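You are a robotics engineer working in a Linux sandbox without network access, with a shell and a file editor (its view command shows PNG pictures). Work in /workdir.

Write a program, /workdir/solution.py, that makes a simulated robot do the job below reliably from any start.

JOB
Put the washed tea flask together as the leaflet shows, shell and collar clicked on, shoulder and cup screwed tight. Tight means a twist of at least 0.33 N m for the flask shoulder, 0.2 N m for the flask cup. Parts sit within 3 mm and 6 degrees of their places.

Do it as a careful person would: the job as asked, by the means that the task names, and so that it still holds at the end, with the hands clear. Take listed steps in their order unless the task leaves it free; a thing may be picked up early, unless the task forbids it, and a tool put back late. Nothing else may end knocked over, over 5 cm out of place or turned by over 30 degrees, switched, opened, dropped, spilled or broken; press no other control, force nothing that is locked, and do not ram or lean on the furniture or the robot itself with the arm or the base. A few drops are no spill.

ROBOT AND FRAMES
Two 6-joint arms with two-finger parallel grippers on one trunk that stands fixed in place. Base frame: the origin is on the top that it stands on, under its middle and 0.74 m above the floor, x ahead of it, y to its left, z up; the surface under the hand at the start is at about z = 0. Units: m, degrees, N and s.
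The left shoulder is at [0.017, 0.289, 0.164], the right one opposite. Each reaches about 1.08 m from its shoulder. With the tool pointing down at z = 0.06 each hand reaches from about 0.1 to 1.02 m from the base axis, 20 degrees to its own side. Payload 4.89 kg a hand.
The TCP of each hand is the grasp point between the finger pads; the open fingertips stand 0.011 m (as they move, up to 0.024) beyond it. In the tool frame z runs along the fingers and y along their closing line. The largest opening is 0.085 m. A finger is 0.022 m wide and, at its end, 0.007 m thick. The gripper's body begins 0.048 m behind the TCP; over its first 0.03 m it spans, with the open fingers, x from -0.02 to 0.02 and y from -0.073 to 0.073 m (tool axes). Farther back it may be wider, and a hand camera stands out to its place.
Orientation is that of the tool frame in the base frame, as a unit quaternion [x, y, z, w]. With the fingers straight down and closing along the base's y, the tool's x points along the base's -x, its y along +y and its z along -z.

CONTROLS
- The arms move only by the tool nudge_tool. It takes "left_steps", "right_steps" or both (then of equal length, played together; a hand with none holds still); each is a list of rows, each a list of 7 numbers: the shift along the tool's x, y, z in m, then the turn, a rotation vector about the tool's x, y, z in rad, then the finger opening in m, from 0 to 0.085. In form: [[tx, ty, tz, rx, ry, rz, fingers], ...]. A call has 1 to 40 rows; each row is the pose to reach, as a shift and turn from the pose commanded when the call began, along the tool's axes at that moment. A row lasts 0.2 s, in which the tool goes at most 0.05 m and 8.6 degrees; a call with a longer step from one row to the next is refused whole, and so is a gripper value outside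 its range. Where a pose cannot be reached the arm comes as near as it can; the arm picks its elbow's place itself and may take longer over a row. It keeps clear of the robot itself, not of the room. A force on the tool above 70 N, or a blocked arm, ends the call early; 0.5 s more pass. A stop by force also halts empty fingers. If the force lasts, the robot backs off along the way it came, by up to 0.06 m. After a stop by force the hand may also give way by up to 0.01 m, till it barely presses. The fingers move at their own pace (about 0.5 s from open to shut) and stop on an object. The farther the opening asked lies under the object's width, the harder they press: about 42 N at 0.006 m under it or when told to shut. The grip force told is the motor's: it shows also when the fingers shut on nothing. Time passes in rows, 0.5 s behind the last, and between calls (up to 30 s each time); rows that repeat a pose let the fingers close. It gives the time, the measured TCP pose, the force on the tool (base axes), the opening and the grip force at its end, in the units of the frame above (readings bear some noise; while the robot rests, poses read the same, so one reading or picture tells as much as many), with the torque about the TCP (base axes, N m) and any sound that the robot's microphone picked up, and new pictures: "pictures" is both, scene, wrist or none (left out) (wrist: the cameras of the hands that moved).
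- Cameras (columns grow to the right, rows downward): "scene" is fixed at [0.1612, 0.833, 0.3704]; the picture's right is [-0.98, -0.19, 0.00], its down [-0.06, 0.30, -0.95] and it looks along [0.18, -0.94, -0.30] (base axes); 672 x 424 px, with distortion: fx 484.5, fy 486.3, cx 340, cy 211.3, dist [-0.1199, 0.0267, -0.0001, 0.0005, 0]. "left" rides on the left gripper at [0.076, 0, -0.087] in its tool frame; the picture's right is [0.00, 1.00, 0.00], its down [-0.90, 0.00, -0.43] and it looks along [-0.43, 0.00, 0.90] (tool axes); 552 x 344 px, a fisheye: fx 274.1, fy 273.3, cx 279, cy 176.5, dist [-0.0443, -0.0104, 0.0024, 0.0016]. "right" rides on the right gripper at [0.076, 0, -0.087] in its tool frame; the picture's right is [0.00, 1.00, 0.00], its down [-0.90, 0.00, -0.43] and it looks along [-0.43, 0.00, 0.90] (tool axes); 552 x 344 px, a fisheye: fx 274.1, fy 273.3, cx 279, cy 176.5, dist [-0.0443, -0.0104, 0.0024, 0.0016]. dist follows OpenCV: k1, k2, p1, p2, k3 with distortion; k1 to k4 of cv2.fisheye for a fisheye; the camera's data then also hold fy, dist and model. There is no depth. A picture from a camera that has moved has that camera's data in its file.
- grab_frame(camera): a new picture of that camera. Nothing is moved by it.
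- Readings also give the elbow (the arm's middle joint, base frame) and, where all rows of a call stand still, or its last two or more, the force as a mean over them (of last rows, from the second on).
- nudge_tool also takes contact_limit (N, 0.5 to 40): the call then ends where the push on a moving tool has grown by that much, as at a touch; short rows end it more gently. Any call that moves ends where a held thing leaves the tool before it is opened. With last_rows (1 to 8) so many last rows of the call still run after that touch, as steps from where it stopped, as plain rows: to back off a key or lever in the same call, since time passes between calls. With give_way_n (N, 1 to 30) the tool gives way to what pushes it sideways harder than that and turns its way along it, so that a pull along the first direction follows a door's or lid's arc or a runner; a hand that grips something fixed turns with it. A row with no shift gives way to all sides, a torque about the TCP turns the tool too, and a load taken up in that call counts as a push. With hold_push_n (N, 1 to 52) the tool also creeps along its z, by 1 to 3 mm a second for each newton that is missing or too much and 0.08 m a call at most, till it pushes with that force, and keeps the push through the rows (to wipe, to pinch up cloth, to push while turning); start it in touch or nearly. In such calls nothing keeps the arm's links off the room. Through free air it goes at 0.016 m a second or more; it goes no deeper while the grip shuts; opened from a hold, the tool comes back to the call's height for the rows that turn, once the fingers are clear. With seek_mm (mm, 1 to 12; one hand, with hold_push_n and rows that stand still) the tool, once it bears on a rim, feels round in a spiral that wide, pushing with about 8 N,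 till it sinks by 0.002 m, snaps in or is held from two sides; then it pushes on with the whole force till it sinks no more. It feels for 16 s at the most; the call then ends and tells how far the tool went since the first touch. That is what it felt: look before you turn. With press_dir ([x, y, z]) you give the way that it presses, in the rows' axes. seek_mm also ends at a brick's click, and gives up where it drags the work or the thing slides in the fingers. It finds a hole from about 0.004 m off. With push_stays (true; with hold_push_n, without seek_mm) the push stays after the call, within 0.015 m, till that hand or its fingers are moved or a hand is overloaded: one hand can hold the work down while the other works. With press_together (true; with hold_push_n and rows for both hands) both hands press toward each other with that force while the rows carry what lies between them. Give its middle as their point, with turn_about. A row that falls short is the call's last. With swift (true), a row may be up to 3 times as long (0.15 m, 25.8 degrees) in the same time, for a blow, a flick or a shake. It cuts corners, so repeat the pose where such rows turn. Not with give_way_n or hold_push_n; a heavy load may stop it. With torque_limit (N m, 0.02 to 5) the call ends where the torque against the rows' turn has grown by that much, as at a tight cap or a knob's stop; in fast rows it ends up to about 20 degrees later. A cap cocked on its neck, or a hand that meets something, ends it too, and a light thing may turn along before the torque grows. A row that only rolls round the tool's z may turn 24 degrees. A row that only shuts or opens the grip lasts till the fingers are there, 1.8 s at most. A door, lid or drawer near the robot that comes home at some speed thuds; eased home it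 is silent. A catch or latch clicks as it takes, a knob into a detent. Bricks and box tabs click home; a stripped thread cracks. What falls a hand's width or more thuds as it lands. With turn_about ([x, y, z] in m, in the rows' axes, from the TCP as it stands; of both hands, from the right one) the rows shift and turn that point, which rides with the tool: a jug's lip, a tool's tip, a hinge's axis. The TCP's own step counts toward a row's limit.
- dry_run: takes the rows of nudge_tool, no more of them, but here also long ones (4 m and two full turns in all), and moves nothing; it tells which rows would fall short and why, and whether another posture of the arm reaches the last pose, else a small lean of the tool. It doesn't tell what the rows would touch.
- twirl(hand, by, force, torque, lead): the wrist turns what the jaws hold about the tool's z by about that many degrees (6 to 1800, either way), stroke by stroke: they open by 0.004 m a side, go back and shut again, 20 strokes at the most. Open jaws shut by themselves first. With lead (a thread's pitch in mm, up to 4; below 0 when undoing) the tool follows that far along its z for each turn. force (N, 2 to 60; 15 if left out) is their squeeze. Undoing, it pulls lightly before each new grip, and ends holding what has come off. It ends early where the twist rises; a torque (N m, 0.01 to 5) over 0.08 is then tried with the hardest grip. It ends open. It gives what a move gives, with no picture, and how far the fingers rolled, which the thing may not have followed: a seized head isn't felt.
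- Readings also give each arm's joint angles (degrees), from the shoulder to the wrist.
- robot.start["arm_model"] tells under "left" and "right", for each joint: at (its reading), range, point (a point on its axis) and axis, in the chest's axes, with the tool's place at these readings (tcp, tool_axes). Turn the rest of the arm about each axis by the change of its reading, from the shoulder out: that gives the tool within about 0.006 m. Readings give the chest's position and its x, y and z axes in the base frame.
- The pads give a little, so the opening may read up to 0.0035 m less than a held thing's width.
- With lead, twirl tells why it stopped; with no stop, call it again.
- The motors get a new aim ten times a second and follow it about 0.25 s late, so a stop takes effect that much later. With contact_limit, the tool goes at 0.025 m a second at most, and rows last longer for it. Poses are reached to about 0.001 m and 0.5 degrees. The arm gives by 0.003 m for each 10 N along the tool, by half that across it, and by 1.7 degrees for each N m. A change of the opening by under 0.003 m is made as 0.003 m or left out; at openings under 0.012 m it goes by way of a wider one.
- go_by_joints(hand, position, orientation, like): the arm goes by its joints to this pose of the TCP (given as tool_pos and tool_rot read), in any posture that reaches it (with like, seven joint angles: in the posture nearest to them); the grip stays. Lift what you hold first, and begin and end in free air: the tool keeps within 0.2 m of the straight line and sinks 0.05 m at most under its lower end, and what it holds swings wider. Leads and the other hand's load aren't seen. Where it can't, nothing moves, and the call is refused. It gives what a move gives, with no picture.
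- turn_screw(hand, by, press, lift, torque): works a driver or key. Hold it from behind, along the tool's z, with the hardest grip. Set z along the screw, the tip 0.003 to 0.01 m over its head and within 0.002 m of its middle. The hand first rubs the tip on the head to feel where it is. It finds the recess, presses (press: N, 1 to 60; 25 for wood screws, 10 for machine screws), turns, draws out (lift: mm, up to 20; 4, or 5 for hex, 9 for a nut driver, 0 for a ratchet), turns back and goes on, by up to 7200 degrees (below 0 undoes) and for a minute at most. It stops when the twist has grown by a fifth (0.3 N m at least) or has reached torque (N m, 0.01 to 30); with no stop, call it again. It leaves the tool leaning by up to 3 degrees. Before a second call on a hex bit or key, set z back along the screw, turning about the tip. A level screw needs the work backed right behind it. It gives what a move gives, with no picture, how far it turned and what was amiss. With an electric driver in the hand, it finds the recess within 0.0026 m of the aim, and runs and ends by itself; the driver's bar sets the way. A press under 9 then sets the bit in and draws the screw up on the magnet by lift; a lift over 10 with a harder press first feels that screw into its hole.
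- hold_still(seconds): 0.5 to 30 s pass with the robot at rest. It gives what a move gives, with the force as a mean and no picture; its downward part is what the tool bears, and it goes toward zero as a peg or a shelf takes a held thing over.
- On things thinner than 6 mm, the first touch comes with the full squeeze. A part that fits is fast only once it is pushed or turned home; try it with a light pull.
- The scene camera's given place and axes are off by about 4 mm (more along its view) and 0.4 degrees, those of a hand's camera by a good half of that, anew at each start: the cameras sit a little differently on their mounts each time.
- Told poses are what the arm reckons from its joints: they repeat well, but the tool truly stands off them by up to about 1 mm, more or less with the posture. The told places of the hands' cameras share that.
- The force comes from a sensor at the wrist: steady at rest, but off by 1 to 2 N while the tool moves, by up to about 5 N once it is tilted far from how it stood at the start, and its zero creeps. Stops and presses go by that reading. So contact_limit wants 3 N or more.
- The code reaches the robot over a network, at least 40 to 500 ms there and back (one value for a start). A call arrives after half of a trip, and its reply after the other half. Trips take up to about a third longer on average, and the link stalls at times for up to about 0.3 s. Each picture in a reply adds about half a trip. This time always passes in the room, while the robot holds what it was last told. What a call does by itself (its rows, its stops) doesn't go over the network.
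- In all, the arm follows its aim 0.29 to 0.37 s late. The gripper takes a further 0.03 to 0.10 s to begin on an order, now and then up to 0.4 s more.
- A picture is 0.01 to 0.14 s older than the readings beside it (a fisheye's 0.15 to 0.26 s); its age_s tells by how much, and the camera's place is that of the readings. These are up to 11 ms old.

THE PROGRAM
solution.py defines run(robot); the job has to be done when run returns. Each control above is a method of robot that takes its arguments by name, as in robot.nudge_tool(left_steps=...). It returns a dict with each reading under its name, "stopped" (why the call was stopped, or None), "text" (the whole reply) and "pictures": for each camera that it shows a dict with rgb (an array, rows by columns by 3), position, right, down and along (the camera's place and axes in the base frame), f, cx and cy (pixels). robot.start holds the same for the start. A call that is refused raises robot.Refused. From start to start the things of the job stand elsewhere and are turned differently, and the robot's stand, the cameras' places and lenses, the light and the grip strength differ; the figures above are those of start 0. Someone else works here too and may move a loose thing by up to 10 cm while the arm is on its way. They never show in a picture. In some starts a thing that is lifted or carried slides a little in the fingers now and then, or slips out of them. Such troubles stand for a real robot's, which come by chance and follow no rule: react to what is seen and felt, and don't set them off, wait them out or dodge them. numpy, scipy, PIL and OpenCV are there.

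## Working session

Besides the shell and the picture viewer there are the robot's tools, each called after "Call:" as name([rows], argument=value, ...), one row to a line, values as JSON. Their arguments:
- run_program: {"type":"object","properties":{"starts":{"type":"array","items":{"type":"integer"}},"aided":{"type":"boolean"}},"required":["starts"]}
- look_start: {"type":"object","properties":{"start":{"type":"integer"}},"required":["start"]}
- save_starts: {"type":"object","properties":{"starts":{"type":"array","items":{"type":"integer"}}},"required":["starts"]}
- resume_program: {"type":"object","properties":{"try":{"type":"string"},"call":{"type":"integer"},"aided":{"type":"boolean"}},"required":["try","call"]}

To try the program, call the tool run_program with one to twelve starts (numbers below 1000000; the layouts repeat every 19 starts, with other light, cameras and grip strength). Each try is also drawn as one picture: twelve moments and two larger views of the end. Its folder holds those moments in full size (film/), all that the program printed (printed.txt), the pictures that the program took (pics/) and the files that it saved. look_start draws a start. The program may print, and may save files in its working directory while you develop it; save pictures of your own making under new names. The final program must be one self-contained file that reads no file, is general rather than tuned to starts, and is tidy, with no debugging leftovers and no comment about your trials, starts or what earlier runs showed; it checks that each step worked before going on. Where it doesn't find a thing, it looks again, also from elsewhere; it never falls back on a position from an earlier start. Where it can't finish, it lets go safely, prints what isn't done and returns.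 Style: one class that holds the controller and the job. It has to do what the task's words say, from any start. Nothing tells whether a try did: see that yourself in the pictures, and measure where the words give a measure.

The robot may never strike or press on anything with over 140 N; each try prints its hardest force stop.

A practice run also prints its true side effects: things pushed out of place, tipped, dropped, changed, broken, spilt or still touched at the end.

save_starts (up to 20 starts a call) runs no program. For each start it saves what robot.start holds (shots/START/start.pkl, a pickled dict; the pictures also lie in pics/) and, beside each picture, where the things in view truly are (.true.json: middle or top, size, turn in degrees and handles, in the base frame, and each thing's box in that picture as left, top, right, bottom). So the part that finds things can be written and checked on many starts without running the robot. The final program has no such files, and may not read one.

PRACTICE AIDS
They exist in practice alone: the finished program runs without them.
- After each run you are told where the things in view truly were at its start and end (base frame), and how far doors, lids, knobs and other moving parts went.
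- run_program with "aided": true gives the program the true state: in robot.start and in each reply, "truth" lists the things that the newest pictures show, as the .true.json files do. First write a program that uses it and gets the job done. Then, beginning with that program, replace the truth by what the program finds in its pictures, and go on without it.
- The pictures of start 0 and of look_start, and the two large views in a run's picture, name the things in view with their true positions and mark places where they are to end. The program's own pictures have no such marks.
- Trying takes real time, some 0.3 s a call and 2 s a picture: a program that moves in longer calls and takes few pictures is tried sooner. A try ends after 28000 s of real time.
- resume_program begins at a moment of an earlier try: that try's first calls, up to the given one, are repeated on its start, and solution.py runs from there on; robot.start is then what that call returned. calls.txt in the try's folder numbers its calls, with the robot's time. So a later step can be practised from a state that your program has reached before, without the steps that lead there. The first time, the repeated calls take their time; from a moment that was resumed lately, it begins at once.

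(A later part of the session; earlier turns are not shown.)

```bash
cd /workdir; sed -n 1,520p src/main.py
```

```text
"""Puts the tea flask together: pad, shell, liner, seal, shoulder, collar, strainer, cork and cup on the foot."""
import cv2
import numpy as np
from scipy.spatial.transform import Rotation

MM = 0.001
UP = np.array([0.0, 0.0, 1.0])
ARM_AXES = {"left": np.array([0.06, 0.42]), "right": np.array([0.06, -0.42])}
PARKING = {"left": np.array([0.40, 0.36, 0.36]), "right": np.array([0.40, -0.36, 0.36])}
SURVEY = ((0.45, 0.36, 0), (0.45, 0.18, 0), (0.45, 0.0, 0), (0.30, 0.02, -90), (0.28, 0.18, 0), (0.30, 0.34, 90))
FINGERS_DOWN = Rotation.from_euler("y", 180, degrees=True)
CAMERA = np.array([0.076, 0.0, -0.087])
MOUNT_DOUBT = np.diag([0.0025, 0.0025, 0.003, 0.005, 0.005, 0.005]) ** 2
MAX_SWING = 145.0
STIFFNESS = 2300.0
TRAY = 0.004
TWIST_AIM = 1.5
TWIST_ENOUGH = 1.25
LOST = "left the tool"
LEVEL = (0.004, 0.004, 0.0)

# The parts in the leaflet's order, lengths in mm. Heights of a part's underside on the flask: where it
# first meets the flask (entry), where it comes to lie (rest) and where it belongs (seat). It is gripped
# over a width, depth below its top, and by its wall at that radius if one is given. press is the finger
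# opening and the force (N) that send it home. A screwed part is tight at a twist (N m), and a push (N)
# keeps the flask from turning along with it.
PARTS = {
    "foot": dict(radius=54, height=19, seat=0),
    "pad": dict(radius=28, height=20, seat=10, entry=20, rest=16,
                wall=24.4, width=6.5, depth=7, press=(46, 4)),
    "shell": dict(radius=46.5, height=135, seat=10, entry=20, rest=10,
                  wall=44.7, width=4, depth=22, press=(85, 30), clicks=True),
    "liner": dict(radius=37, height=185, seat=19, entry=145, rest=19,
                  width=32, depth=20, press=(22, 4)),
    "seal": dict(radius=22.5, height=12, seat=177, entry=204, rest=197,
                 wall=17.2, width=9, depth=5, press=(36, 12)),
    "shoulder": dict(radius=51, height=69, seat=135, entry=204, rest=143,
                     width=54, depth=22, press=(30, 4), tight=0.33, push=28),
    "collar": dict(radius=26, height=16, seat=193, entry=204, rest=195,
                   width=52, depth=8, press=(46, 30), clicks=True),
    "strainer": dict(radius=16, height=62, seat=162, entry=209, rest=162,
                     width=31.5, depth=10, press=(22, 6)),
    "cork": dict(radius=16.5, height=31, seat=207, entry=224, rest=207,
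                 width=32.5, depth=9, press=(16, 10)),
    "cup": dict(radius=30.5, height=69, seat=178, entry=238, rest=184,
                width=60.5, depth=47, press=(20, 4), tight=0.2, push=22),
}

# How the loose parts look from above: circular edges as (radius, height), inner edges with a negative
# radius, and a circle on a face whose colour is warm or neutral. They are searched for in this order.
LOOKS = {
    "shoulder": dict(rims=[(-16.7, 69), (51.3, 16), (20.4, 69), (26.8, 58)], face=(42, 28), warm=False),
    "pad": dict(rims=[(28, 20), (-8.5, 9), (27.7, 0)], face=(26, 20), warm=True),
    "shell": dict(rims=[(-43.9, 135), (46.7, 134), (46.5, 0)], face=(45.2, 135), warm=True),
    "seal": dict(rims=[(22.5, 12), (-16.2, 12)], face=(19.3, 12), warm=False),
    "foot": dict(rims=[(53.9, 7.7), (-40.1, 15), (53.3, 0)], face=(47, 8), warm=False),
    "cup": dict(rims=[(27.8, 66.5), (26.1, 69), (30.1, 0)], face=(15, 69), warm=True),
    "cork": dict(rims=[(16.4, 31)], face=(9, 31), warm=True),
    "collar": dict(rims=[(-23.5, 15.5), (26, 16), (24.8, 0), (-21.4, 1.3)], face=(24.5, 14), warm=False),
    "liner": dict(rims=[(-12.7, 185), (15.7, 185), (36.4, 135), (22, 158)], face=(29, 146), warm=False),
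    "strainer": dict(rims=[(15.8, 62), (-13.1, 62)], face=(14.5, 62), warm=False),
}

# How the flask looks, by the last part put on.
STAGES = {
    "foot": LOOKS["foot"],
    "pad": LOOKS["foot"],
    "shell": dict(rims=[(-43.9, 145), (46.7, 144), (-28, 30)], face=(45.2, 145), warm=True),
    "liner": dict(rims=[(-12.7, 204), (15.7, 204), (36.4, 154), (22, 177)], face=(29, 165), warm=False),
    "seal": dict(rims=[(-43.9, 145), (46.7, 144)], face=(45.2, 145), warm=True),
    "shoulder": dict(rims=[(51.3, 151), (-16.7, 204), (26.8, 193)], face=(42, 163), warm=False),
    "collar": dict(rims=[(51.3, 151), (25.9, 209), (-16.7, 204)], face=(42, 163), warm=False),
    "strainer": dict(rims=[(51.3, 151), (25.9, 209), (-13.1, 224), (15.8, 224)], face=(42, 163), warm=False),
    "cork": dict(rims=[(51.3, 151), (25.9, 209), (16.4, 238)], face=(9, 238), warm=True),
    "cup": dict(rims=[(51.3, 151), (27.8, 244.5), (26.1, 247)], face=(15, 247), warm=True),
}


class FlaskJob:
    def __init__(self, robot):
        self.robot = robot
        self.state = robot.start
        self.opening = {hand: 0.085 for hand in PARKING}
        self.mounts = {hand: np.zeros(6) for hand in PARKING}
        self.doubts = {hand: MOUNT_DOUBT for hand in PARKING}
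        self.places = {}
        self.built = ["foot"]
        self.handle = 0.0
        self.held = None
        self.hand = "left"
        self.clicked = False

    # ---- arms

    @staticmethod
    def downward(yaw, lean=0.0):
        return Rotation.from_euler("ZY", [yaw, lean], degrees=True) * FINGERS_DOWN

    @staticmethod
    def fingertip(opening):
        return np.sqrt(0.0567 ** 2 - (opening / 2 - 0.0055) ** 2) - 0.032

    @staticmethod
    def wrap(angle):
        return (angle + 180.0) % 360.0 - 180.0

    @staticmethod
    def heading(hand, position):
        x, y = position[:2] - ARM_AXES[hand]
        aside = np.arcsin(min(0.133 / np.hypot(x, y), 0.9))
        return np.degrees(np.arctan2(y, x) + (aside if hand == "left" else -aside))

    def yaw(self, hand, position, rotation):
        across = rotation.apply([0, 1, 0])
        heading = self.heading(hand, position)
        return heading + self.wrap(np.degrees(np.arctan2(-across[0], across[1])) - heading)

    def pose(self, hand):
        return (np.array(self.state[hand + "_tool_pos"], float),
                Rotation.from_quat(self.state[hand + "_tool_rot"]))

    def push(self, hand):
        return self.state.get(hand + "_mean force", self.state[hand + "_ft_force"])[2]

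    def rows(self, hand, poses):
        position, rotation = self.pose(hand)
        back = rotation.inv()
        return [[*back.apply(p - position), *(back * r).as_rotvec(), self.opening[hand]]
                for p, r in poses]

    def holds(self, hand):
        return self.held is not None and self.held["hand"] == hand

    def nudge(self, hand, rows, **limits):
        """Plays rows, listens for a click and notices a lost part. Returns why it stopped early, if it did."""
        self.state = self.robot.nudge_tool(**{hand + "_steps": [list(map(float, r)) for r in rows]}, **limits)
        self.clicked |= any(line.startswith("heard") and ("snap" in line or "click" in line)
                            for line in self.state["text"].splitlines())
        stopped = self.state["stopped"] or ""
        if self.holds(hand):
            name, width = self.held["name"], self.state[hand + "_grip_width"]
            if LOST in stopped or self.state[hand + "_grip_force"] < 1.0 or width < 0.001:
                self.held = None
                raise RuntimeError(f"the {name} slipped out of the fingers")
            if width < self.held["width"] - 0.003:
                self.held["width"] = 0.0
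                raise RuntimeError(f"the {name} has slid to the fingertips")
        return stopped

    def follow(self, hand, corners, step=0.035, **limits):
        """Goes straight from corner to corner. Returns why it stopped early, if it did."""
        poses = []
        p0, r0 = self.pose(hand)
        for p1, r1 in corners:
            turn = (r0.inv() * r1).as_rotvec()
            count = int(np.ceil(max(np.linalg.norm(p1 - p0) / step, np.linalg.norm(turn) / 0.14)))
            poses += [(p0 + t * (p1 - p0), r0 * Rotation.from_rotvec(t * turn))
                      for t in np.linspace(0, 1, count + 1)[1:]]
            poses.append((p1, r1))
            p0, r0 = p1, r1
        for first in range(0, len(poses), 40):
            stopped = self.nudge(hand, self.rows(hand, poses[first:first + 40]), **limits)
            if stopped:
                return stopped
        return ""

    def shift(self, hand, by, **options):
        position, rotation = self.pose(hand)
        return self.follow(hand, [(position + by, rotation)], **options)

    def grip(self, hand, opening):
        self.opening[hand] = opening
        self.nudge(hand, [[0, 0, 0, 0, 0, 0, opening]] * 2)
        return self.state[hand + "_grip_width"]

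    def outline(self, hand, rotation, opening=None):
        """Points on the underside of the hand and of what it holds, from the TCP in base axes."""
        opening = self.opening[hand] if opening is None else opening
        half, tip = opening / 2, self.fingertip(opening)
        points = [[x, side * y, z] for side in (-1, 1) for x, y, z in (
            (0.011, half + 0.006, tip), (-0.011, half + 0.006, tip), (0.0, half + 0.022, -0.012),
            (0.02, 0.073, -0.04), (-0.02, 0.073, -0.04), (0.0, 0.03, -0.04), (-0.04, 0.025, -0.07),
            (0.05, 0.04, -0.065), (0.05, 0.0, -0.065), (0.1, 0.04, -0.065), (0.1, 0.0, -0.065))]
        if self.holds(hand):
            name = self.held["name"]
            rim = self.circle(np.linspace(0, 2 * np.pi, 12, endpoint=False)) * self.extent(name)
            points += [self.held["bottom"], *(self.held["bottom"] + self.held["axes"].apply(rim))]
        return rotation.apply(points)

    @staticmethod
    def circle(angles):
        return np.stack([np.cos(angles), np.sin(angles), 0 * angles], -1)

    @staticmethod
    def extent(name):
        return 0.09 if name == "shell" else PARTS[name]["radius"] * MM

    def bodies(self, skip=()):
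        """Upright cylinders (x, y, radius, top) round everything that stands on the counter."""
        things = []
        for name, place in self.places.items():
            for part in [] if name in skip else self.built if name == "foot" else [name]:
                top = PARTS[part]["height"] + (PARTS[part]["rest"] if name != part else 0)
                things.append([*place[:2], PARTS[part]["radius"] * MM, place[2] + top * MM])
        return np.array(things).reshape(-1, 4)

    def obstacles(self, skip=()):
        """The bodies and the shell's handle, which may point anywhere once the flask has been twisted."""
        things = list(self.bodies(skip))
        jug = "foot" if "shell" in self.built else "shell"
        if jug in self.places and jug not in skip:
            for angle in range(0, 360, 30) if "shoulder" in self.built else [self.handle]:
                x, y, z = self.places[jug] + 0.07 * self.circle(np.radians(angle))
                things.append([x, y, 0.025, z + 0.11])
        return np.array(things).reshape(-1, 4)

    def gaps(self, position, outline, skip=()):
        things = self.obstacles(skip)
        aside = np.linalg.norm((position + outline)[:, None, :2] - things[:, :2], axis=2) - things[:, 2]
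        return aside, things[:, 3] - outline[:, 2:]

    def floor(self, hand, position, rotation, margin=0.025):
        """The lowest height of the TCP at which the hand clears everything there."""
        outline = self.outline(hand, rotation)
        aside, heights = self.gaps(position, outline)
        return margin + heights[aside < margin].max(initial=0.015 - outline[:, 2].min())

    def route(self, hand, position, rotation):
        """Corners of the way to a pose: up, across as high as the things there ask for, down."""
        p0, r0 = self.pose(hand)
        swing = self.yaw(hand, position, rotation) - self.yaw(hand, p0, r0)
        tilt = (r0.inv() * Rotation.from_euler("z", -swing, degrees=True) * rotation).as_rotvec()
        line = [(p0 + t * (position - p0),
                 Rotation.from_euler("z", t * swing, degrees=True) * r0 * Rotation.from_rotvec(t * tilt))
                for t in np.linspace(0, 1, 25)]
        top = max(p0[2], position[2], *(self.floor(hand, p, r) for p, r in line))
        across = line[::12] if abs(swing) > 150 else line[::24]
        return [(np.array([*p[:2], top]), r) for p, r in across] + [(position, rotation)]

    def reaches(self, hand, position, rotation):
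        rows = self.rows(hand, self.route(hand, position, rotation))
        return "fall short" not in self.robot.dry_run(**{hand + "_steps": rows})["text"]

    def travel(self, hand, position, rotation):
        for _ in range(2):
            stopped = self.follow(hand, self.route(hand, position, rotation), 0.025 if self.holds(hand) else 0.04)
            if LOST not in stopped:
                break
        if stopped or np.linalg.norm(self.pose(hand)[0] - position) > 0.01:
            raise RuntimeError(f"the {hand} hand did not get where it should")

    def settle(self, hand, position, rotation):
        for _ in range(3):
            now, turned = self.pose(hand)
            if np.linalg.norm(now - position) < 0.0003 and (turned.inv() * rotation).magnitude() < 0.003:
                return
            self.follow(hand, [(position, rotation)])

    def park(self, hand):
        if np.linalg.norm(self.pose(hand)[0] - PARKING[hand]) > 0.02:
            self.travel(hand, PARKING[hand], self.downward(0))

    def feel_down(self, hand, height, slack=0.002, step=0.002):
        """Lowers the TCP to a height and returns whether it met something.

        A touch more than the slack above that height counts only if it comes twice at the same spot.
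        """
        last = np.inf
        for _ in range(4):
            if not self.shift(hand, (height - self.pose(hand)[0][2]) * UP, step=step, contact_limit=4.0):
                return False
            now = self.pose(hand)[0][2]
            if now < height + slack or now > last - 0.001:
                break
            last = now
        return True

    def reach_round(self, hand, name, height):
        """Lowers the open fingers round a part."""
        if self.feel_down(hand, height, step=0.003) and self.pose(hand)[0][2] > height + 0.002:
            raise RuntimeError(f"the fingers met something above the {name}")

    def close_on(self, hand, name):
        """Grips a part, and opens again if the width is not that of the part."""
        opening = self.opening[hand]
        width = self.grip(hand, 0.0)
        if abs(width - PARTS[name]["width"] * MM) > 0.0025:
            self.grip(hand, opening)
            raise RuntimeError(f"the fingers closed to {width:.3f} m, which is not the {name}")
        return width

    def bear_down(self, hand, force, rows=10):
        self.nudge(hand, [[0, 0, 0, 0, 0, 0, self.opening[hand]]] * rows, hold_push_n=force)

    def unload(self, hand, idle):
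        for _ in range(3):
            load = self.push(hand) - idle
            if load < 2.0:
                return
            self.shift(hand, load / STIFFNESS * UP)

    # ---- picking up and setting down

    @staticmethod
    def room_for(name):
        """The opening at which the fingers go round a part, or round its wall."""
        return 0.02 if "wall" in PARTS[name] else min(PARTS[name]["width"] * MM + 0.02, 0.085)

    def grip_pose(self, name, place, rotation, wall=0.0):
        part = PARTS[name]
        tips = place + (part["height"] - part["depth"]) * MM * UP
        return tips + rotation.apply([0, wall * MM, -self.fingertip(part["width"] * MM)])

    def choose_grip(self, hand, name):
        """The reachable grip with the most room round the hand, leaning only where it must."""
        place, wall, opening = self.places[name], PARTS[name].get("wall", 0), self.room_for(name)
        outward = np.degrees(np.arctan2(*(place[:2] - ARM_AXES[hand])[::-1]))
        for lean in (0, 10, 20, 30):
            choices = []
            for side in ((-1, 1) if wall else (0,)):
                for yaw in outward + (np.arange(-30, 31, 15) if lean else np.arange(-105, 106, 15)):
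                    rotation = self.downward(yaw, lean)
                    position = self.grip_pose(name, place, rotation, side * wall)
                    aside, heights = self.gaps(position, self.outline(hand, rotation, opening), [name])
                    room = aside[heights > position[2] - 0.015].min(initial=0.04)
                    cost = abs(yaw - (outward if lean else 0)) / 10000 - room
                    if name == "shell":
                        cost += self.handle_cost(hand, yaw)
                    choices.append((cost, side, position, rotation))
            for _, side, position, rotation in sorted(choices, key=lambda c: c[0])[:3]:
                if self.reaches(hand, position - 0.003 * UP, rotation):
                    return rotation, side * wall
        raise RuntimeError(f"the {name} is out of reach")

    def handle_cost(self, hand, yaw):
        swing = self.wrap(yaw + 180 - self.handle - self.heading(hand, self.places["foot"]))
        return max(abs(swing) - 100, 0) / 1000

    def pick(self, hand, name):
        place = self.places[name]
        rotation, wall = self.choose_grip(hand, name)
        position = self.grip_pose(name, place, rotation, wall)
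        above = position + (PARTS[name]["depth"] * MM + 0.012) * UP
        self.grip(hand, self.room_for(name))
        self.travel(hand, above + 0.01 * UP, rotation)
        self.settle(hand, above, rotation)
        if self.offset(self.look(hand), name) > 0.003:
            raise RuntimeError(f"the {name} is no longer where it was")
        self.reach_round(hand, name, position[2])
        width = self.close_on(hand, name)
        position, rotation = self.pose(hand)
        bottom = rotation.inv().apply(place - position)
        bottom[1] = -wall * MM
        self.held = dict(hand=hand, name=name, bottom=bottom, axes=rotation.inv(), width=width,
                         origin=self.places.pop(name))
        self.see_grip(hand, wall != 0)
        if self.shift(hand, 0.02 * UP, step=0.008):
            raise RuntimeError(f"the {name} did not come up with the hand")

    def carry_pose(self, bottom, spin):
        """The pose of the TCP that stands the held part upright at a place, turned about its axis."""
        axes = self.held["axes"]
        rotation = Rotation.from_euler("z", spin, degrees=True) * axes.inv()
        return bottom - rotation.apply(self.held["bottom"]), rotation

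    def held_place(self, hand):
        position, rotation = self.pose(hand)
        return position + rotation.apply(self.held["bottom"])

    def held_height(self, hand):
        return self.held_place(hand)[2] - self.places["foot"][2]

    def let_go(self, hand, idle):
        self.unload(hand, idle)
        held, self.held = self.held, None
        self.grip(hand, self.room_for(held["name"]))
        self.shift(hand, (PARTS[held["name"]]["depth"] * MM + 0.015) * UP, step=0.01)

    def set_down(self, hand, spot):
        position, rotation = self.carry_pose(spot, 0)
        self.travel(hand, position + (PARTS[self.held["name"]]["depth"] * MM + 0.015) * UP, rotation)
        idle = self.push(hand)
        self.feel_down(hand, position[2] - 0.005, 0.008)
        self.places[self.held["name"]] = np.array([*self.held_place(hand)[:2], spot[2]])
        self.let_go(hand, idle)

    def fetch(self, hand, name):
        """Picks a part up. The seal goes on only from upright fingers, so it may need a better spot first."""
        self.locate(hand, name)
        self.pick(hand, name)
        if name == "seal" and self.held["axes"].apply(UP)[2] > -0.995:
            self.set_down(hand, self.free_spot(hand, self.held["origin"]))
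            self.locate(hand, name)
            self.pick(hand, name)

    def free_spot(self, hand, near):
        """A spot with room round it, near a place and far enough from the arm's own base for upright fingers."""
        spots = near + np.array([[x, y, 0] for x in np.arange(0, 0.16, 0.01) for y in np.arange(-0.12, 0.13, 0.01)])
        things = self.obstacles()
        room = (np.linalg.norm(spots[:, None, :2] - things[:, :2], axis=2) - things[:, 2]).min(1)
        merit = np.minimum(room, 0.07) - 0.2 * np.linalg.norm(spots - near, axis=1)
        merit[np.linalg.norm(spots[:, :2] - ARM_AXES[hand], axis=1) < 0.29] = -1
        return spots[np.argmax(merit)]

    def choose_spin(self, hand, name, target):
        if name == "shell":
            return 180 - self.handle
        position, rotation = self.carry_pose(target, 0)
        return -self.yaw(hand, position, rotation)

    def line_up(self, hand, name, spin):
        """Brings the held part over the flask, with a last look at both."""
        for _ in range(3):
            yaw = self.yaw(hand, *self.carry_pose(self.places["foot"], spin))
            self.travel(hand, *self.view_pose(hand, "foot", yaw))
            if self.offset(self.look(hand), "foot") > 0.0015:
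                self.locate(hand, "foot")
            entry = self.places["foot"] + PARTS[name]["entry"] * MM * UP
            self.travel(hand, *self.carry_pose(entry + 0.018 * UP, spin))
            picture = self.look(hand)
            self.see_slide(picture)
            if name != "pad" or self.offset(picture, "foot") < 0.003:
                self.settle(hand, *self.carry_pose(entry + 0.006 * UP, spin))
                return
        raise RuntimeError("the flask is no longer where it was")

    def set_in(self, hand, name):
        """Lowers the held part onto the flask till it rests where it should, and lets go."""
        spin = self.choose_spin(hand, name, self.places["foot"])
        self.line_up(hand, name, spin)
        idle = self.push(hand)
        rest = PARTS[name]["rest"] * MM
        shifts = [np.zeros(3), *(0.0012 * self.circle(np.arange(6) * np.pi / 3)),
                  *(0.0025 * self.circle(np.arange(8) * np.pi / 4))]
        for shift in shifts:
            if shift.any():
                height = self.held_height(hand)
                self.unload(hand, idle)
                self.shift(hand, 0.003 * UP)
                self.settle(hand, *self.carry_pose(self.places["foot"] + shift + (height + 0.003) * UP, spin))
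            home = self.pose(hand)[0][2] - self.held_height(hand) + rest
            if self.held_height(hand) < rest + 0.03 or not self.feel_down(hand, home + 0.012, step=0.004):
                if not self.feel_down(hand, home - 0.009, 0.012):
                    raise RuntimeError(f"the {name} finds nothing to rest on")
            self.note(f"{name} stops {1000 * (self.held_height(hand) - rest):.1f} mm over its rest, off {np.round((self.held_place(hand) - self.places['foot'])[:2] / MM, 1)}")
            if self.held_height(hand) > rest + 0.003:
                self.see_slide(self.look(hand))
            if self.held_height(hand) < rest + 0.003:
                self.let_go(hand, idle)
                return
        raise RuntimeError(f"the {name} does not go in")

    def press_home(self, hand, name):
        """Presses on the top of a part with the fingertips and checks that it is down on its seat."""
        part = PARTS[name]
        opening, force = part["press"][0] * MM, part["press"][1]
        rotation = self.downward(self.yaw(hand, *self.pose(hand)))
        top = self.places["foot"] + ((part["seat"] + part["height"]) * MM + self.fingertip(opening)) * UP
        loose = (part["rest"] - part["seat"]) * MM
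        self.grip(hand, opening)
        self.follow(hand, [(top + (loose + 0.015) * UP, rotation)])
        self.settle(hand, top + (loose + 0.012) * UP, rotation)
        idle = self.push(hand)
        touched = self.feel_down(hand, top[2] - 0.005, 0.007 + (0 if "tight" in part else loose))
        if touched and force > 4:
            self.bear_down(hand, force + idle)
        if touched and part.get("clicks") and not self.clicked:
            self.bear_down(hand, 45)
        height = self.pose(hand)[0][2] - top[2]
        self.note(f"{name} pressed with {self.push(hand):.1f} N, {1000 * height:.1f} mm over its seat, clicked {self.clicked}")
        self.unload(hand, idle)
        self.shift(hand, (loose + 0.025) * UP, step=0.01)
        if not touched or height > 0.002:
            raise RuntimeError(f"the {name} is not on its seat")
        if part.get("clicks") and not self.clicked:
            raise RuntimeError(f"the {name} did not click")

    def centre_pad(self, hand):
        """Pushes a pad that lies askew on the foot over the peg, by closing the fingers round it twice."""
        width = 2 * PARTS["pad"]["radius"] * MM
        position = self.places["foot"] + (PARTS["foot"]["height"] * MM + self.fingertip(width)) * UP
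        self.grip(hand, 0.085)
        for turn in (45, -45):
            self.travel(hand, position + 0.02 * UP, self.downward(self.heading(hand, position) + turn))
            self.reach_round(hand, "pad", position[2])
            self.grip(hand, width + 0.001)
            self.grip(hand, 0.085)
            self.shift(hand, 0.03 * UP, step=0.01)

    def turn(self, hand, name, angles, **limits):
        """Rolls the shut hand through some angles. Returns whether the twist stopped it."""
        stopped = self.nudge(hand, [[0, 0, 0, 0, 0, np.radians(angle), 0.0] for angle in angles], **limits)
        if self.state[hand + "_grip_width"] < PARTS[name]["width"] * MM - 0.0025:
            raise RuntimeError(f"the {name} slipped in the fingers as it was turned")
        return "torque" in stopped

    def turn_stroke(self, hand, name, heading, zero):
        """Turns the gripped part as far as the wrist goes or till it is tight. Returns the greatest twist."""
        part = PARTS[name]
        self.bear_down(hand, 8, 4)
        room = self.yaw(hand, *self.pose(hand)) - heading + MAX_SWING
        stopped = self.turn(hand, name, [*np.linspace(0, room, 40)[1:], room], hold_push_n=8, torque_limit=0.13)
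        twist = self.state[hand + "_torque"][2] - zero
        self.note(f"{name} ran: twist {twist:.2f} yaw {self.yaw(hand, *self.pose(hand)) - heading:.1f} z {1000 * self.pose(hand)[0][2]:.1f} {stopped}")
        if not stopped and twist < 0.12:
            return twist
        self.bear_down(hand, part["push"], 8)
        for push in range(part["push"], part["push"] + 14):
            if twist >= TWIST_AIM * part["tight"] or self.yaw(hand, *self.pose(hand)) < heading - MAX_SWING - 10:
                break
            angle = 7 if twist < 0.12 else 3
            self.turn(hand, name, (angle / 2, angle, angle), hold_push_n=push)
            twist = max(twist, self.state[hand + "_torque"][2] - zero)
            self.note(f"{name} twist {self.state[hand + '_torque'][2] - zero:.2f} yaw {self.yaw(hand, *self.pose(hand)) - heading:.1f} at {np.round(1000 * self.pose(hand)[0], 1)} push {self.push(hand):.1f}")
        return twist

    def centre_on(self, hand, name):
        """Measures the flask's place afresh by the part that sits loosely on it."""
        self.places[name] = self.places["foot"] + PARTS[name]["rest"] * MM * UP
        self.locate(hand, name)
```

```bash
cd /workdir; sed -n 520,1010p src/main.py
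```

```text
        self.locate(hand, name)
        self.places["foot"][:2] = self.places.pop(name)[:2]

    def screw_on(self, hand, name):
        part = PARTS[name]
        self.centre_on(hand, name)
        heading = self.heading(hand, self.places["foot"])
        start = self.downward(heading + MAX_SWING)
        position = self.grip_pose(name, self.places["foot"] + part["rest"] * MM * UP, start)
        seated = position[2] - (part["rest"] - part["seat"]) * MM
        self.grip(hand, part["width"] * MM + 0.014)
        self.travel(hand, position + (part["depth"] * MM + 0.015) * UP, start)
        self.reach_round(hand, name, position[2])
        for _ in range(6):
            idle, zero = self.push(hand), self.state[hand + "_torque"][2]
            self.close_on(hand, name)
            try:
                twist = self.turn_stroke(hand, name, heading, zero)
            finally:
                self.unload(hand, idle)
                self.grip(hand, self.state[hand + "_grip_width"] + 0.014)
            if twist >= TWIST_ENOUGH * part["tight"]:
                break
            now = self.yaw(hand, *self.pose(hand))
            position[2] = max(position[2] - 0.004 * (heading + MAX_SWING - now) / 360, seated)
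            self.follow(hand, [(position, self.downward(yaw)) for yaw in np.linspace(now, heading + MAX_SWING, 3)[1:]])
        self.shift(hand, (part["depth"] * MM + 0.025) * UP, step=0.01)
        if twist < TWIST_ENOUGH * part["tight"]:
            raise RuntimeError(f"the {name} does not come tight")
        print(f"The {name} is screwed on with {twist:.2f} N m.")

    # ---- the job

    def hand_for(self, name):
        return "left" if self.places[name][1] > self.places["foot"][1] else "right"

    def put_on(self, name):
        self.hand = self.hand_for(name)
        self.park("right" if self.hand == "left" else "left")
        self.clicked = False
        self.locate(self.hand, "foot")
        self.fetch(self.hand, name)
        self.set_in(self.hand, name)
        self.built.append(name)
        if name == "shell":
            self.handle = 180.0

    def fasten(self, name):
        if "tight" in PARTS[name]:
            self.screw_on(self.hand, name)
        self.press_home(self.hand, name)

    def empty_hands(self):
        if self.held:
            self.set_down(self.held["hand"], self.held["origin"])

    def start_afresh(self):
        self.empty_hands()
        lost = [] if "foot" in self.places else ["foot"]
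        self.survey([name for name in LOOKS if name not in self.built or name in lost])

    def back_off(self):
        self.park(self.hand)
        if "foot" not in self.places:
            self.survey(["foot"])
        self.locate(self.hand, "foot")
        if self.built[-1] == "pad":
            self.centre_pad(self.hand)

    def persist(self, step, name, remedy, tries):
        for left in range(tries - 1, -1, -1):
            try:
                if left < tries - 1:
                    remedy()
                return step(name)
            except (RuntimeError, self.robot.Refused) as trouble:
                self.note(f"TROUBLE {trouble}")
                if not left:
                    raise
                print(f"Trying again because {trouble}.")

    def fit_part(self, name):
        self.persist(self.put_on, name, self.start_afresh, 6)
        self.persist(self.fasten, name, self.back_off, 3)

    def clear_hands(self):
        for step, *arguments in ((self.empty_hands,), (self.park, "left"), (self.park, "right")):
            try:
                step(*arguments)
            except (RuntimeError, self.robot.Refused) as trouble:
                print(f"While clearing the hands: {trouble}.")

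    def run(self):
        to_do = list(PARTS)[1:]
        try:
            for hand in PARKING:
                self.shift(hand, max(0.36 - self.pose(hand)[0][2], 0.001) * UP)
            self.survey(list(LOOKS))
            while to_do:
                self.fit_part(to_do[0])
                to_do.pop(0)
            print("The flask is put together.")
        except (RuntimeError, self.robot.Refused) as trouble:
            print(f"Stopped because {trouble}. Not fitted: {', '.join(to_do)}.")
        self.clear_hands()

    # ---- pictures

    def camera(self, picture):
        """The place and axes of the camera, corrected for how it sits on its mount."""
        mount = self.mounts[picture["hand"]]
        return (picture["position"] + picture["axes"] @ mount[:3],
                picture["axes"] @ Rotation.from_rotvec(mount[3:]).as_matrix())

    def unsure(self, hand):
        """How little is known of a camera's mount: 2 at first, 0 once it has seen a few things."""
        return int(np.sqrt(np.trace(self.doubts[hand][:2, :2])) / 0.0012)

    @staticmethod
    def lens(picture, rays):
        aside = np.maximum(np.hypot(rays[..., 0], rays[..., 1]), 1e-9)
        angle = np.arctan2(aside, rays[..., 2])
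        scale = angle * np.polyval([*picture["dist"][::-1], 1], angle ** 2) / aside
        return rays[..., :2] * scale[..., None] * [picture["f"], picture["fy"]] + [picture["cx"], picture["cy"]]

    def project(self, picture, points):
        eye, axes = self.camera(picture)
        return self.lens(picture, (points - eye) @ axes)

    @staticmethod
    def sample(picture, pixels):
        grid = pixels.astype(np.float32).reshape(len(pixels), -1, 2)
        colours = cv2.remap(picture["image"], grid, None, cv2.INTER_CUBIC, borderMode=cv2.BORDER_REPLICATE)
        return np.maximum(colours, 0).reshape(*pixels.shape[:-1], 3)

    def in_view(self, picture, points, pixels):
        """Whether points lie in the picture and not behind the fingers."""
        rows, columns = picture["image"].shape[:2]
        seen = np.all((pixels > [30, 4]) & (pixels < [columns - 30, rows - 20]), axis=-1)
        position, rotation = picture["tool"]
        rays = (points - position) @ rotation.as_matrix() - CAMERA
        for x in (0.013, 0.0, -0.013):
            along = (x - CAMERA[0]) / np.minimum(rays[..., 0], -1e-6)
            outside = np.abs(rays[..., 1] * along) - picture["opening"] / 2
            depth = CAMERA[2] + rays[..., 2] * along
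            back = self.fingertip(picture["opening"]) + 0.003 - depth
            finger = (back > 0) & (outside > -0.002) & (outside < 0.013 + 0.6 * back)
            seen &= ~((along < 1) & (finger | (depth < -0.035)))
        if picture["load"]:
            bottom, part = picture["load"]
            eye, rays = picture["position"], points - picture["position"]
            for height in bottom[2] + np.linspace(0, part["height"] * MM, 4):
                crossing = eye + rays * (height - eye[2]) / rays[..., 2:]
                seen &= np.linalg.norm((crossing - bottom)[..., :2], axis=-1) > part["radius"] * MM + 0.003
        return seen

    @staticmethod
    def exposed(rims, points, eye):
        """Whether points on the rims of a part are clear of its higher rims, all in the part's own axes."""
        clear = np.ones(points.shape[:2], bool)
        for radius, height in rims:
            along = (height - points[..., 2]) / (eye[2] - points[..., 2])
            reach = np.linalg.norm(points[..., :2] + along[..., None] * (eye[:2] - points[..., :2]), axis=-1)
            alike = (rims[:, :1] * radius > 0)
            clear &= ~(alike & (along > 1e-6) & (reach * np.sign(radius) < radius + 0.0007))
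        return clear

    @staticmethod
    def common_shift(strengths, normals, slack):
        """How far along each normal the edges lie under the one shift, of some pixels at most, that meets most."""
        grid = np.arange(-slack, slack + 0.1, 0.5)
        shifts = np.stack(np.meshgrid(grid, grid), -1).reshape(-1, 2)
        lengths = np.linalg.norm(shifts, axis=1)
        along = normals @ shifts[lengths <= slack].T
        met = np.take_along_axis(strengths, np.int32(4 * along + strengths.shape[1] / 2), 1).sum(0)
        return along[:, np.argmax(met * (1 - 0.02 * lengths[lengths <= slack]))]

    def edges(self, picture, rims, place, reach):
        """Finds, sector by sector, the edge in the picture within some pixels of each rim."""
        angles = (np.arange(24)[:, None] + np.linspace(-0.4, 0.4, 5)) * np.pi / 12
        own = np.abs(rims[:, 0, None, None, None]) * self.circle(angles) + rims[:, 1, None, None, None] * UP
        points = own + place
        pixels = self.project(picture, points)
        tangents = self.project(picture, points + 1e-4 * self.circle(angles + np.pi / 2)) - pixels
        normals = tangents[..., ::-1] * [1, -1] / np.linalg.norm(tangents, axis=-1, keepdims=True)
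        steps = np.arange(-reach - 1, reach + 1.01, 0.25)
        profiles = self.sample(picture, pixels[..., None, :] + steps[:, None] * normals[..., None, :]).mean(2)
        seen = self.in_view(picture, points, pixels).all(2)
        seen &= self.exposed(rims, own[:, :, 2], picture["position"] - place)
        points, normals, profiles, steps = points[seen][:, 2], normals[seen][:, 2], profiles[seen], steps[3:-3]
        slopes = np.linalg.norm(profiles[:, 4:] - profiles[:, :-4], axis=-1)
        slopes /= np.sqrt(profiles.mean((1, 2)) + 20)[:, None]
        before, at, after = slopes[:, :-2], slopes[:, 1:-1], slopes[:, 2:]
        window = min(reach, 2)
        expected = self.common_shift(at / (at + 1.5), normals, reach - window)
        merit = at * (at >= before) * (at >= after) * np.exp(-((steps - expected[:, None]) / window) ** 2)
        best = merit.argmax(1)[:, None]
        before, at, after, merit = (np.take_along_axis(v, best, 1)[:, 0] for v in (before, at, after, merit))
        offsets = steps[best[:, 0]] + 0.125 * (before - after) / np.minimum(before - 2 * at + after, -1e-6)
        return points, normals, offsets, (merit > 0) * at ** 2 / (at ** 2 + 0.36)

    def fit(self, pictures, rims, place, spread, learn=False):
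        """Moves the rims of a part onto the edges in the pictures, all of one camera.

        The spread tells how far its place may be off along x, y and z. Returns the share of the rims
        that the pictures bear out and the place. The camera's mount is refined along with it.
        """
        hand = pictures[0]["hand"]
        mount = self.mounts[hand]
        prior = np.diag(np.r_[np.zeros(6), 1 / np.maximum(spread, 1e-6) ** 2])
        prior[:6, :6] = np.linalg.inv(self.doubts[hand])
        change, centre = np.zeros(9), place
        for reach in (4 + 4 * self.unsure(hand), 3, 2, 1.5, 1.5):
            slopes, offsets, weights = [], [], []
            for picture in pictures:
                points, normals, offset, weight = self.edges(picture, rims, centre, reach)
                eye, view = self.camera(picture)
                rays = (points - eye) @ view
                moved = self.lens(picture, rays[:, None] + 1e-5 * np.eye(3)) - self.lens(picture, rays)[:, None]
                slope = (moved * normals[:, None]).sum(2) / 1e-5
                slopes.append(np.c_[-slope, np.cross(slope, rays), slope @ view.T])
                offsets.append(offset)
                weights.append(weight)
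            slopes, offsets, weights = map(np.concatenate, (slopes, offsets, weights))
            step = np.zeros(9)
            for scale in (reach, reach / 2, reach / 4, reach / 4):
                trust = weights ** 2 / (1 + ((offsets - slopes @ step) / scale) ** 2)
                known = prior + slopes.T * trust @ slopes
                step = np.linalg.solve(known, slopes.T * trust @ offsets - prior @ change)
            change += step
            centre = place + change[6:]
            self.mounts[hand] = mount + change[:6]
        support = (weights * (np.abs(offsets - slopes @ step) < 0.5)).sum() / (len(weights) + 4)
        if learn and support > 0.5:
            self.doubts[hand] = np.linalg.inv(known)[:6, :6] + np.diag([0.0001] * 3 + [0.0003] * 3) ** 2
        else:
            self.mounts[hand] = mount
        return support, centre

    @staticmethod
    def directions(image):
        """The directions of the edges in an image as doubled angles, shorter where an edge is faint."""
        down, right = np.gradient(np.sqrt(image + 10), axis=(0, 1))
        field = ((right + 1j * down) ** 2).sum(2)
        return field / (np.abs(field) + 0.09)

    def top_view(self, picture):
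        """The edges in the picture that the camera would take if it looked straight down."""
        if "top" not in picture:
            grid = np.arange(-260, 261) / 260
            rays = np.stack([*np.meshgrid(grid, grid), -np.ones((521, 521))], -1)
            pixels = self.lens(picture, rays @ picture["axes"])
            seen = self.in_view(picture, picture["position"] + rays, pixels) & (np.linalg.norm(rays, axis=2) < 1.45)
            field = self.directions(self.sample(picture, pixels)) * seen
            picture["top"] = [layer.astype(np.float32) for layer in (field.real, field.imag, seen)]
        return picture["top"]

    def ring_votes(self, pictures, rims, corner, size):
        """For each cell of a millimetre grid on the counter, how well the pictures show such rims there."""
        rims = rims[rims[:, 1] > 0.005]
        votes, looks = 0, 0.5 * len(rims)
        for picture in pictures:
            eye, axes = self.camera(picture)
            slack = 1 + 2 * self.unsure(picture["hand"])
            for radius, height in rims:
                drop = eye[2] - corner[2] - height
                wide = 260 * abs(radius) / drop
                grid = np.arange(-int(wide) - 3, int(wide) + 4)
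                spokes = grid + 1j * grid[:, None]
                ring = np.exp(-(np.abs(spokes) - wide) ** 2 / 0.72)
                ring = ring / ring.sum() * np.exp(2j * np.angle(spokes))
                cosine, sine, seen = (cv2.filter2D(layer, -1, kernel, borderType=cv2.BORDER_CONSTANT) for layer, kernel
                                      in zip(self.top_view(picture), (ring.real, ring.imag, np.abs(ring))))
                plane = np.c_[[MM, 0, 0], [0, MM, 0], corner + height * UP - eye]
                warp = np.array([[260, 0, -260], [0, 260, -260], [0, 0, -1]]) @ picture["axes"] @ axes.T @ plane
                vote, seen = (cv2.warpPerspective(layer, warp, size, flags=cv2.INTER_LINEAR | cv2.WARP_INVERSE_MAP)
                              for layer in (cv2.dilate(cosine + sine, np.ones((slack, slack))), seen))
                votes, looks = votes + vote, looks + seen
        return votes / looks

    # ---- looking

    def view_pose(self, hand, name, yaw):
        """A pose from which the hand's camera looks nearly straight down on a part."""
        rims = self.rims(name)
        radius = np.abs(rims[:, 0]).max()
        top = self.places[name] + rims[:, 1].max() * UP
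        rotation = self.downward(yaw)
        position = top + (0.04 + radius) * UP
        for _ in range(2):
            ahead = CAMERA[0] - max(radius + 0.01 - 0.15 * (position[2] - CAMERA[2] - top[2]), 0)
            position[:2] = (top - rotation.apply([ahead, 0, 0]))[:2]
            position[2] = max(position[2], self.floor(hand, position, rotation))
        return position, rotation

    def views(self, hand, name):
        """Two poses to see a part from, as near to opposite as the arm can reach."""
        place = self.places[name]
        heading = self.heading(hand, place)
        outward = np.degrees(np.arctan2(*(place[:2] - ARM_AXES[hand])[::-1]))
        first = 1 if self.yaw(hand, *self.pose(hand)) > heading else -1
        for side in (first, -first):
            for yaw, rise in ((heading + side * 90, 0), (outward + side * 55, 0.03), (outward + side * 25, 0.1)):
                position, rotation = self.view_pose(hand, name, yaw)
                if self.reaches(hand, position + rise * UP, rotation):
                    yield position + rise * UP, rotation
                    break

    def look(self, hand):
        self.state = self.robot.hold_still(seconds=0.5)
        picture = dict(self.robot.grab_frame(camera=hand)["pictures"][hand])
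        axes = np.stack([picture["right"], picture["down"], picture["along"]], 1)
        position, rotation = self.pose(hand)
        picture.update(hand=hand, tool=(position, rotation), opening=self.state[hand + "_grip_width"],
                       position=position + rotation.apply(CAMERA), axes=Rotation.from_matrix(axes).as_matrix(),
                       image=cv2.GaussianBlur(picture["rgb"].astype(np.float32), (0, 0), 0.6), load=None)
        if self.holds(hand):
            picture["load"] = self.held_place(hand), PARTS[self.held["name"]]
        return picture

    def looks(self, name):
        return STAGES[self.built[-1]] if name == "foot" else LOOKS[name]

    def rims(self, name):
        return MM * np.array(self.looks(name)["rims"])

    def coloured(self, pictures, name, place):
        """Whether a thing at that place has the right kind of colour: warm or neutral."""
        radius, height = self.looks(name)["face"]
        points = place + MM * (radius * self.circle(np.arange(24) * np.pi / 12) + height * UP)
        colours = []
        for picture in pictures:
            pixels = self.project(picture, points)
            colours += list(self.sample(picture, pixels)[self.in_view(picture, points, pixels)] + 3)
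        return bool(colours) and (np.median([r / b for r, _, b in colours]) > 1.45) == self.looks(name)["warm"]

    def find(self, pictures, name):
        """Searches the pictures for a thing, away from the things already known. Returns whether it is there."""
        rims = self.rims(name)
        corner = np.array([0.1, -0.6, 0.0 if name == "foot" else TRAY])
        votes = self.ring_votes(pictures, rims, corner, (540, 1200))
        for x, y, radius, _ in self.bodies([name]):
            cell = np.int32(([x, y] - corner[:2]) / MM)
            cv2.circle(votes, cell, int(radius / MM + PARTS[name]["radius"] - 12), 0, -1)
        for _ in range(8):
            cell = cv2.minMaxLoc(votes)[3]
            cv2.circle(votes, cell, 15, 0, -1)
            place = corner + MM * np.array([*cell, 0])
            top = place + rims[:, 1].max() * UP
            steep = [p for p in pictures if np.linalg.norm((top - p["position"])[:2]) < 0.8 * (p["position"] - top)[2]]
            self.note(f"candidate {name} {place} views {len(steep)}")
            if not steep or not self.coloured(steep, name, place):
                continue
            fits = []
            for hand in PARKING:
                own = [p for p in steep if p["hand"] == hand]
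                if own:
                    fits.append((len(own), *self.fit(own, rims, place, (0.01, 0.01, 0.003), learn=True)))
            _, support, place = max(fits, key=lambda f: f[0])
            self.note(f"   fitted {place} {support:.2f}")
            if support > 0.3:
                self.places[name] = np.array([*place[:2], corner[2]])
                return True
        return False

    def find_handle(self, pictures):
        """The direction from the shell in which the pictures show a dark bar."""
        angles = np.radians(np.arange(0, 360, 4))
        along, across = self.circle(angles)[:, None, None], self.circle(angles + np.pi / 2)[:, None, None]
        course = MM * np.array([(56, 95), (62, 95), (68, 95), (74, 94), (80, 88), (83, 75), (83, 60)])
        points = (self.places["shell"] + course[:, None, :1] * along + course[:, None, 1:] * UP
                  + MM * np.array([-10, -3, 0, 3, 10])[:, None] * across)
        darkness, looks = 0, 10
        for picture in pictures:
            pixels = self.project(picture, points)
            seen = self.in_view(picture, points, pixels).all(2)
            light = np.log(self.sample(picture, pixels).max(3) + 10)
            dip = np.minimum(light[..., 0], light[..., 4]) - light[..., 1:4].mean(2)
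            darkness, looks = darkness + (np.clip(dip, -0.2, 0.5) * seen).sum(1), looks + seen.sum(1)
        return np.degrees(angles[np.argmax(darkness / looks)])

    def survey_poses(self, hand, rise):
        side = 1 if hand == "left" else -1
        for x, y, yaw in SURVEY:
            rotation = self.downward(side * yaw, 12)
            yield np.array([x, side * y, 0.43 + rise]) - rotation.apply(CAMERA), rotation

    def survey(self, names):
        """Looks over the counter with the empty hands till the things named are found."""
        hands = [hand for hand in PARKING if not self.holds(hand)]
        for hand in PARKING:
            self.park(hand)
        for rise in (0.0, 0.05, 0.025):
            pictures = []
            for hand in hands:
                for pose in self.survey_poses(hand, rise):
                    self.travel(hand, *pose)
                    pictures.append(self.look(hand))
                self.park(hand)
            for name in names:
                self.places.pop(name, None)
            for name in names:
                if self.find(pictures, name) and name == "shell":
                    self.handle = self.find_handle(pictures)
            names = [name for name in names if name not in self.places]
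            if not names:
                return
        raise RuntimeError(f"the {names[0]} is nowhere to be seen")

    def measure(self, pictures, name, level):
        """The place near its known one at which the pictures show a thing best, and how well."""
        rims = self.rims(name)
        corner = np.array([*(self.places[name][:2] - 0.02), level])
        cell = cv2.minMaxLoc(self.ring_votes(pictures, rims, corner, (41, 41)))[3]
        return self.fit(pictures, rims, corner + MM * np.array([*cell, 0]), LEVEL)

    def offset(self, picture, name):
        """How far from its known place one picture shows a thing; infinite if it doesn't show it."""
        support, place = self.fit([picture], self.rims(name), self.places[name], LEVEL)
        self.note(f"offset {name} {np.round((place - self.places[name]) / MM, 1)} support {support:.2f}")
        return np.linalg.norm(place - self.places[name]) if support > 0.22 else np.inf

    def levels(self, name):
        """The heights at which a thing may stand near its known place: on the counter, a tray or the flask."""
        if name == "foot":
            return [0.0]
        if np.linalg.norm((self.places[name] - self.places["foot"])[:2]) < 0.03:
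            return MM * np.linspace(PARTS[name]["seat"], PARTS[name]["rest"], 3)
        return [TRAY, 0.0]

    def locate(self, hand, name):
        """Measures the place of a thing from two sides, and searches for it if it has gone."""
        for attempt in range(4):
            pictures = []
            for pose in self.views(hand, name):
                self.travel(hand, *pose)
                pictures.append(self.look(hand))
            if not pictures:
                break
            fits = [self.measure(pictures, name, level) for level in self.levels(name)]
            support, place = max(fits, key=lambda fit: fit[0] + 0.05 * (fit[1][2] > TRAY / 2))
            self.note(f"located {name} support {[round(float(f[0]), 2) for f in fits]} by {np.round((place - self.places[name]) / MM, 1)}")
            if support > 0.33 and self.coloured(pictures, name, place):
                self.places[name] = self.fit(pictures, self.rims(name), place, LEVEL, learn=True)[1]
                if all(self.offset(picture, name) < 0.0015 for picture in pictures):
                    return
            if attempt == 1:
                self.mounts[hand], self.doubts[hand] = np.zeros(6), MOUNT_DOUBT
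            self.survey([name])
        raise RuntimeError(f"the {name} cannot be made out")

    def see_grip(self, hand, by_wall):
        """Notes how the part looks in the fingers. One gripped by its wall may have swung aside."""
        held = self.held
        held["picture"] = dict(self.look(hand), load=None)
        if by_wall:
            position, rotation = self.pose(hand)
            support, place = self.fit([held["picture"]], self.rims(held["name"]), self.held_place(hand), (MM, MM, 0))
            self.note(f"in hand flat {held['name']} {np.round(rotation.inv().apply(place - self.held_place(hand)) / MM, 1)} support {support:.2f}")
            held["bottom"] = rotation.inv().apply(place - position)
        held["gripped"] = held["bottom"]

    def see_slide(self, picture):
        """Allows for how far the held part has slid, by matching its edges with those it showed when gripped."""
        first = self.held["picture"]
        position, rotation = first["tool"]
        place = position + rotation.apply(self.held["gripped"])
        rims = self.rims(self.held["name"])
        spokes = self.circle(np.arange(72) * np.pi / 36)
        own = np.abs(rims[:, :1, None]) * spokes + rims[:, 1:, None] * UP
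        bands = own[:, :, None] + spokes[:, None] * np.linspace(-0.002, 0.002, 9)[:, None]
        points = place + bands[self.exposed(rims, own, first["position"] - place)].reshape(-1, 3)
        points = points[self.in_view(first, points, self.project(first, points))]

        def edges_at(field, spots):
            columns, rows = np.int32(self.project(first, spots) + 0.5).T
            return field[rows.clip(0, field.shape[0] - 1), columns.clip(0, field.shape[1] - 1)].T

        before, now = edges_at(self.directions(first["image"]), points), self.directions(picture["image"])
        ahead = np.cross(rotation.apply([0, 1, 0]), -UP)
        slides = np.array([(x, z) for x in np.arange(-15, 16) * 0.0004 for z in np.arange(-6, 36) * 0.0004])
        likeness = (edges_at(now, points + (slides @ [ahead, -UP])[:, None]) @ before.conj()).real
        merit = likeness / np.sum(np.abs(before) ** 2) - np.abs(slides) @ [20, 4]
        best = slides[merit.argmax()]
        self.note(f"slide {self.held['name']} {np.round(best / MM, 1)} merit {merit.max():.2f} from {merit[15 * 42 + 6]:.2f}")
        self.held["bottom"] = self.held["gripped"] + rotation.inv().apply(best @ [ahead, -UP])


def run(robot):
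    FlaskJob(robot).run()
```

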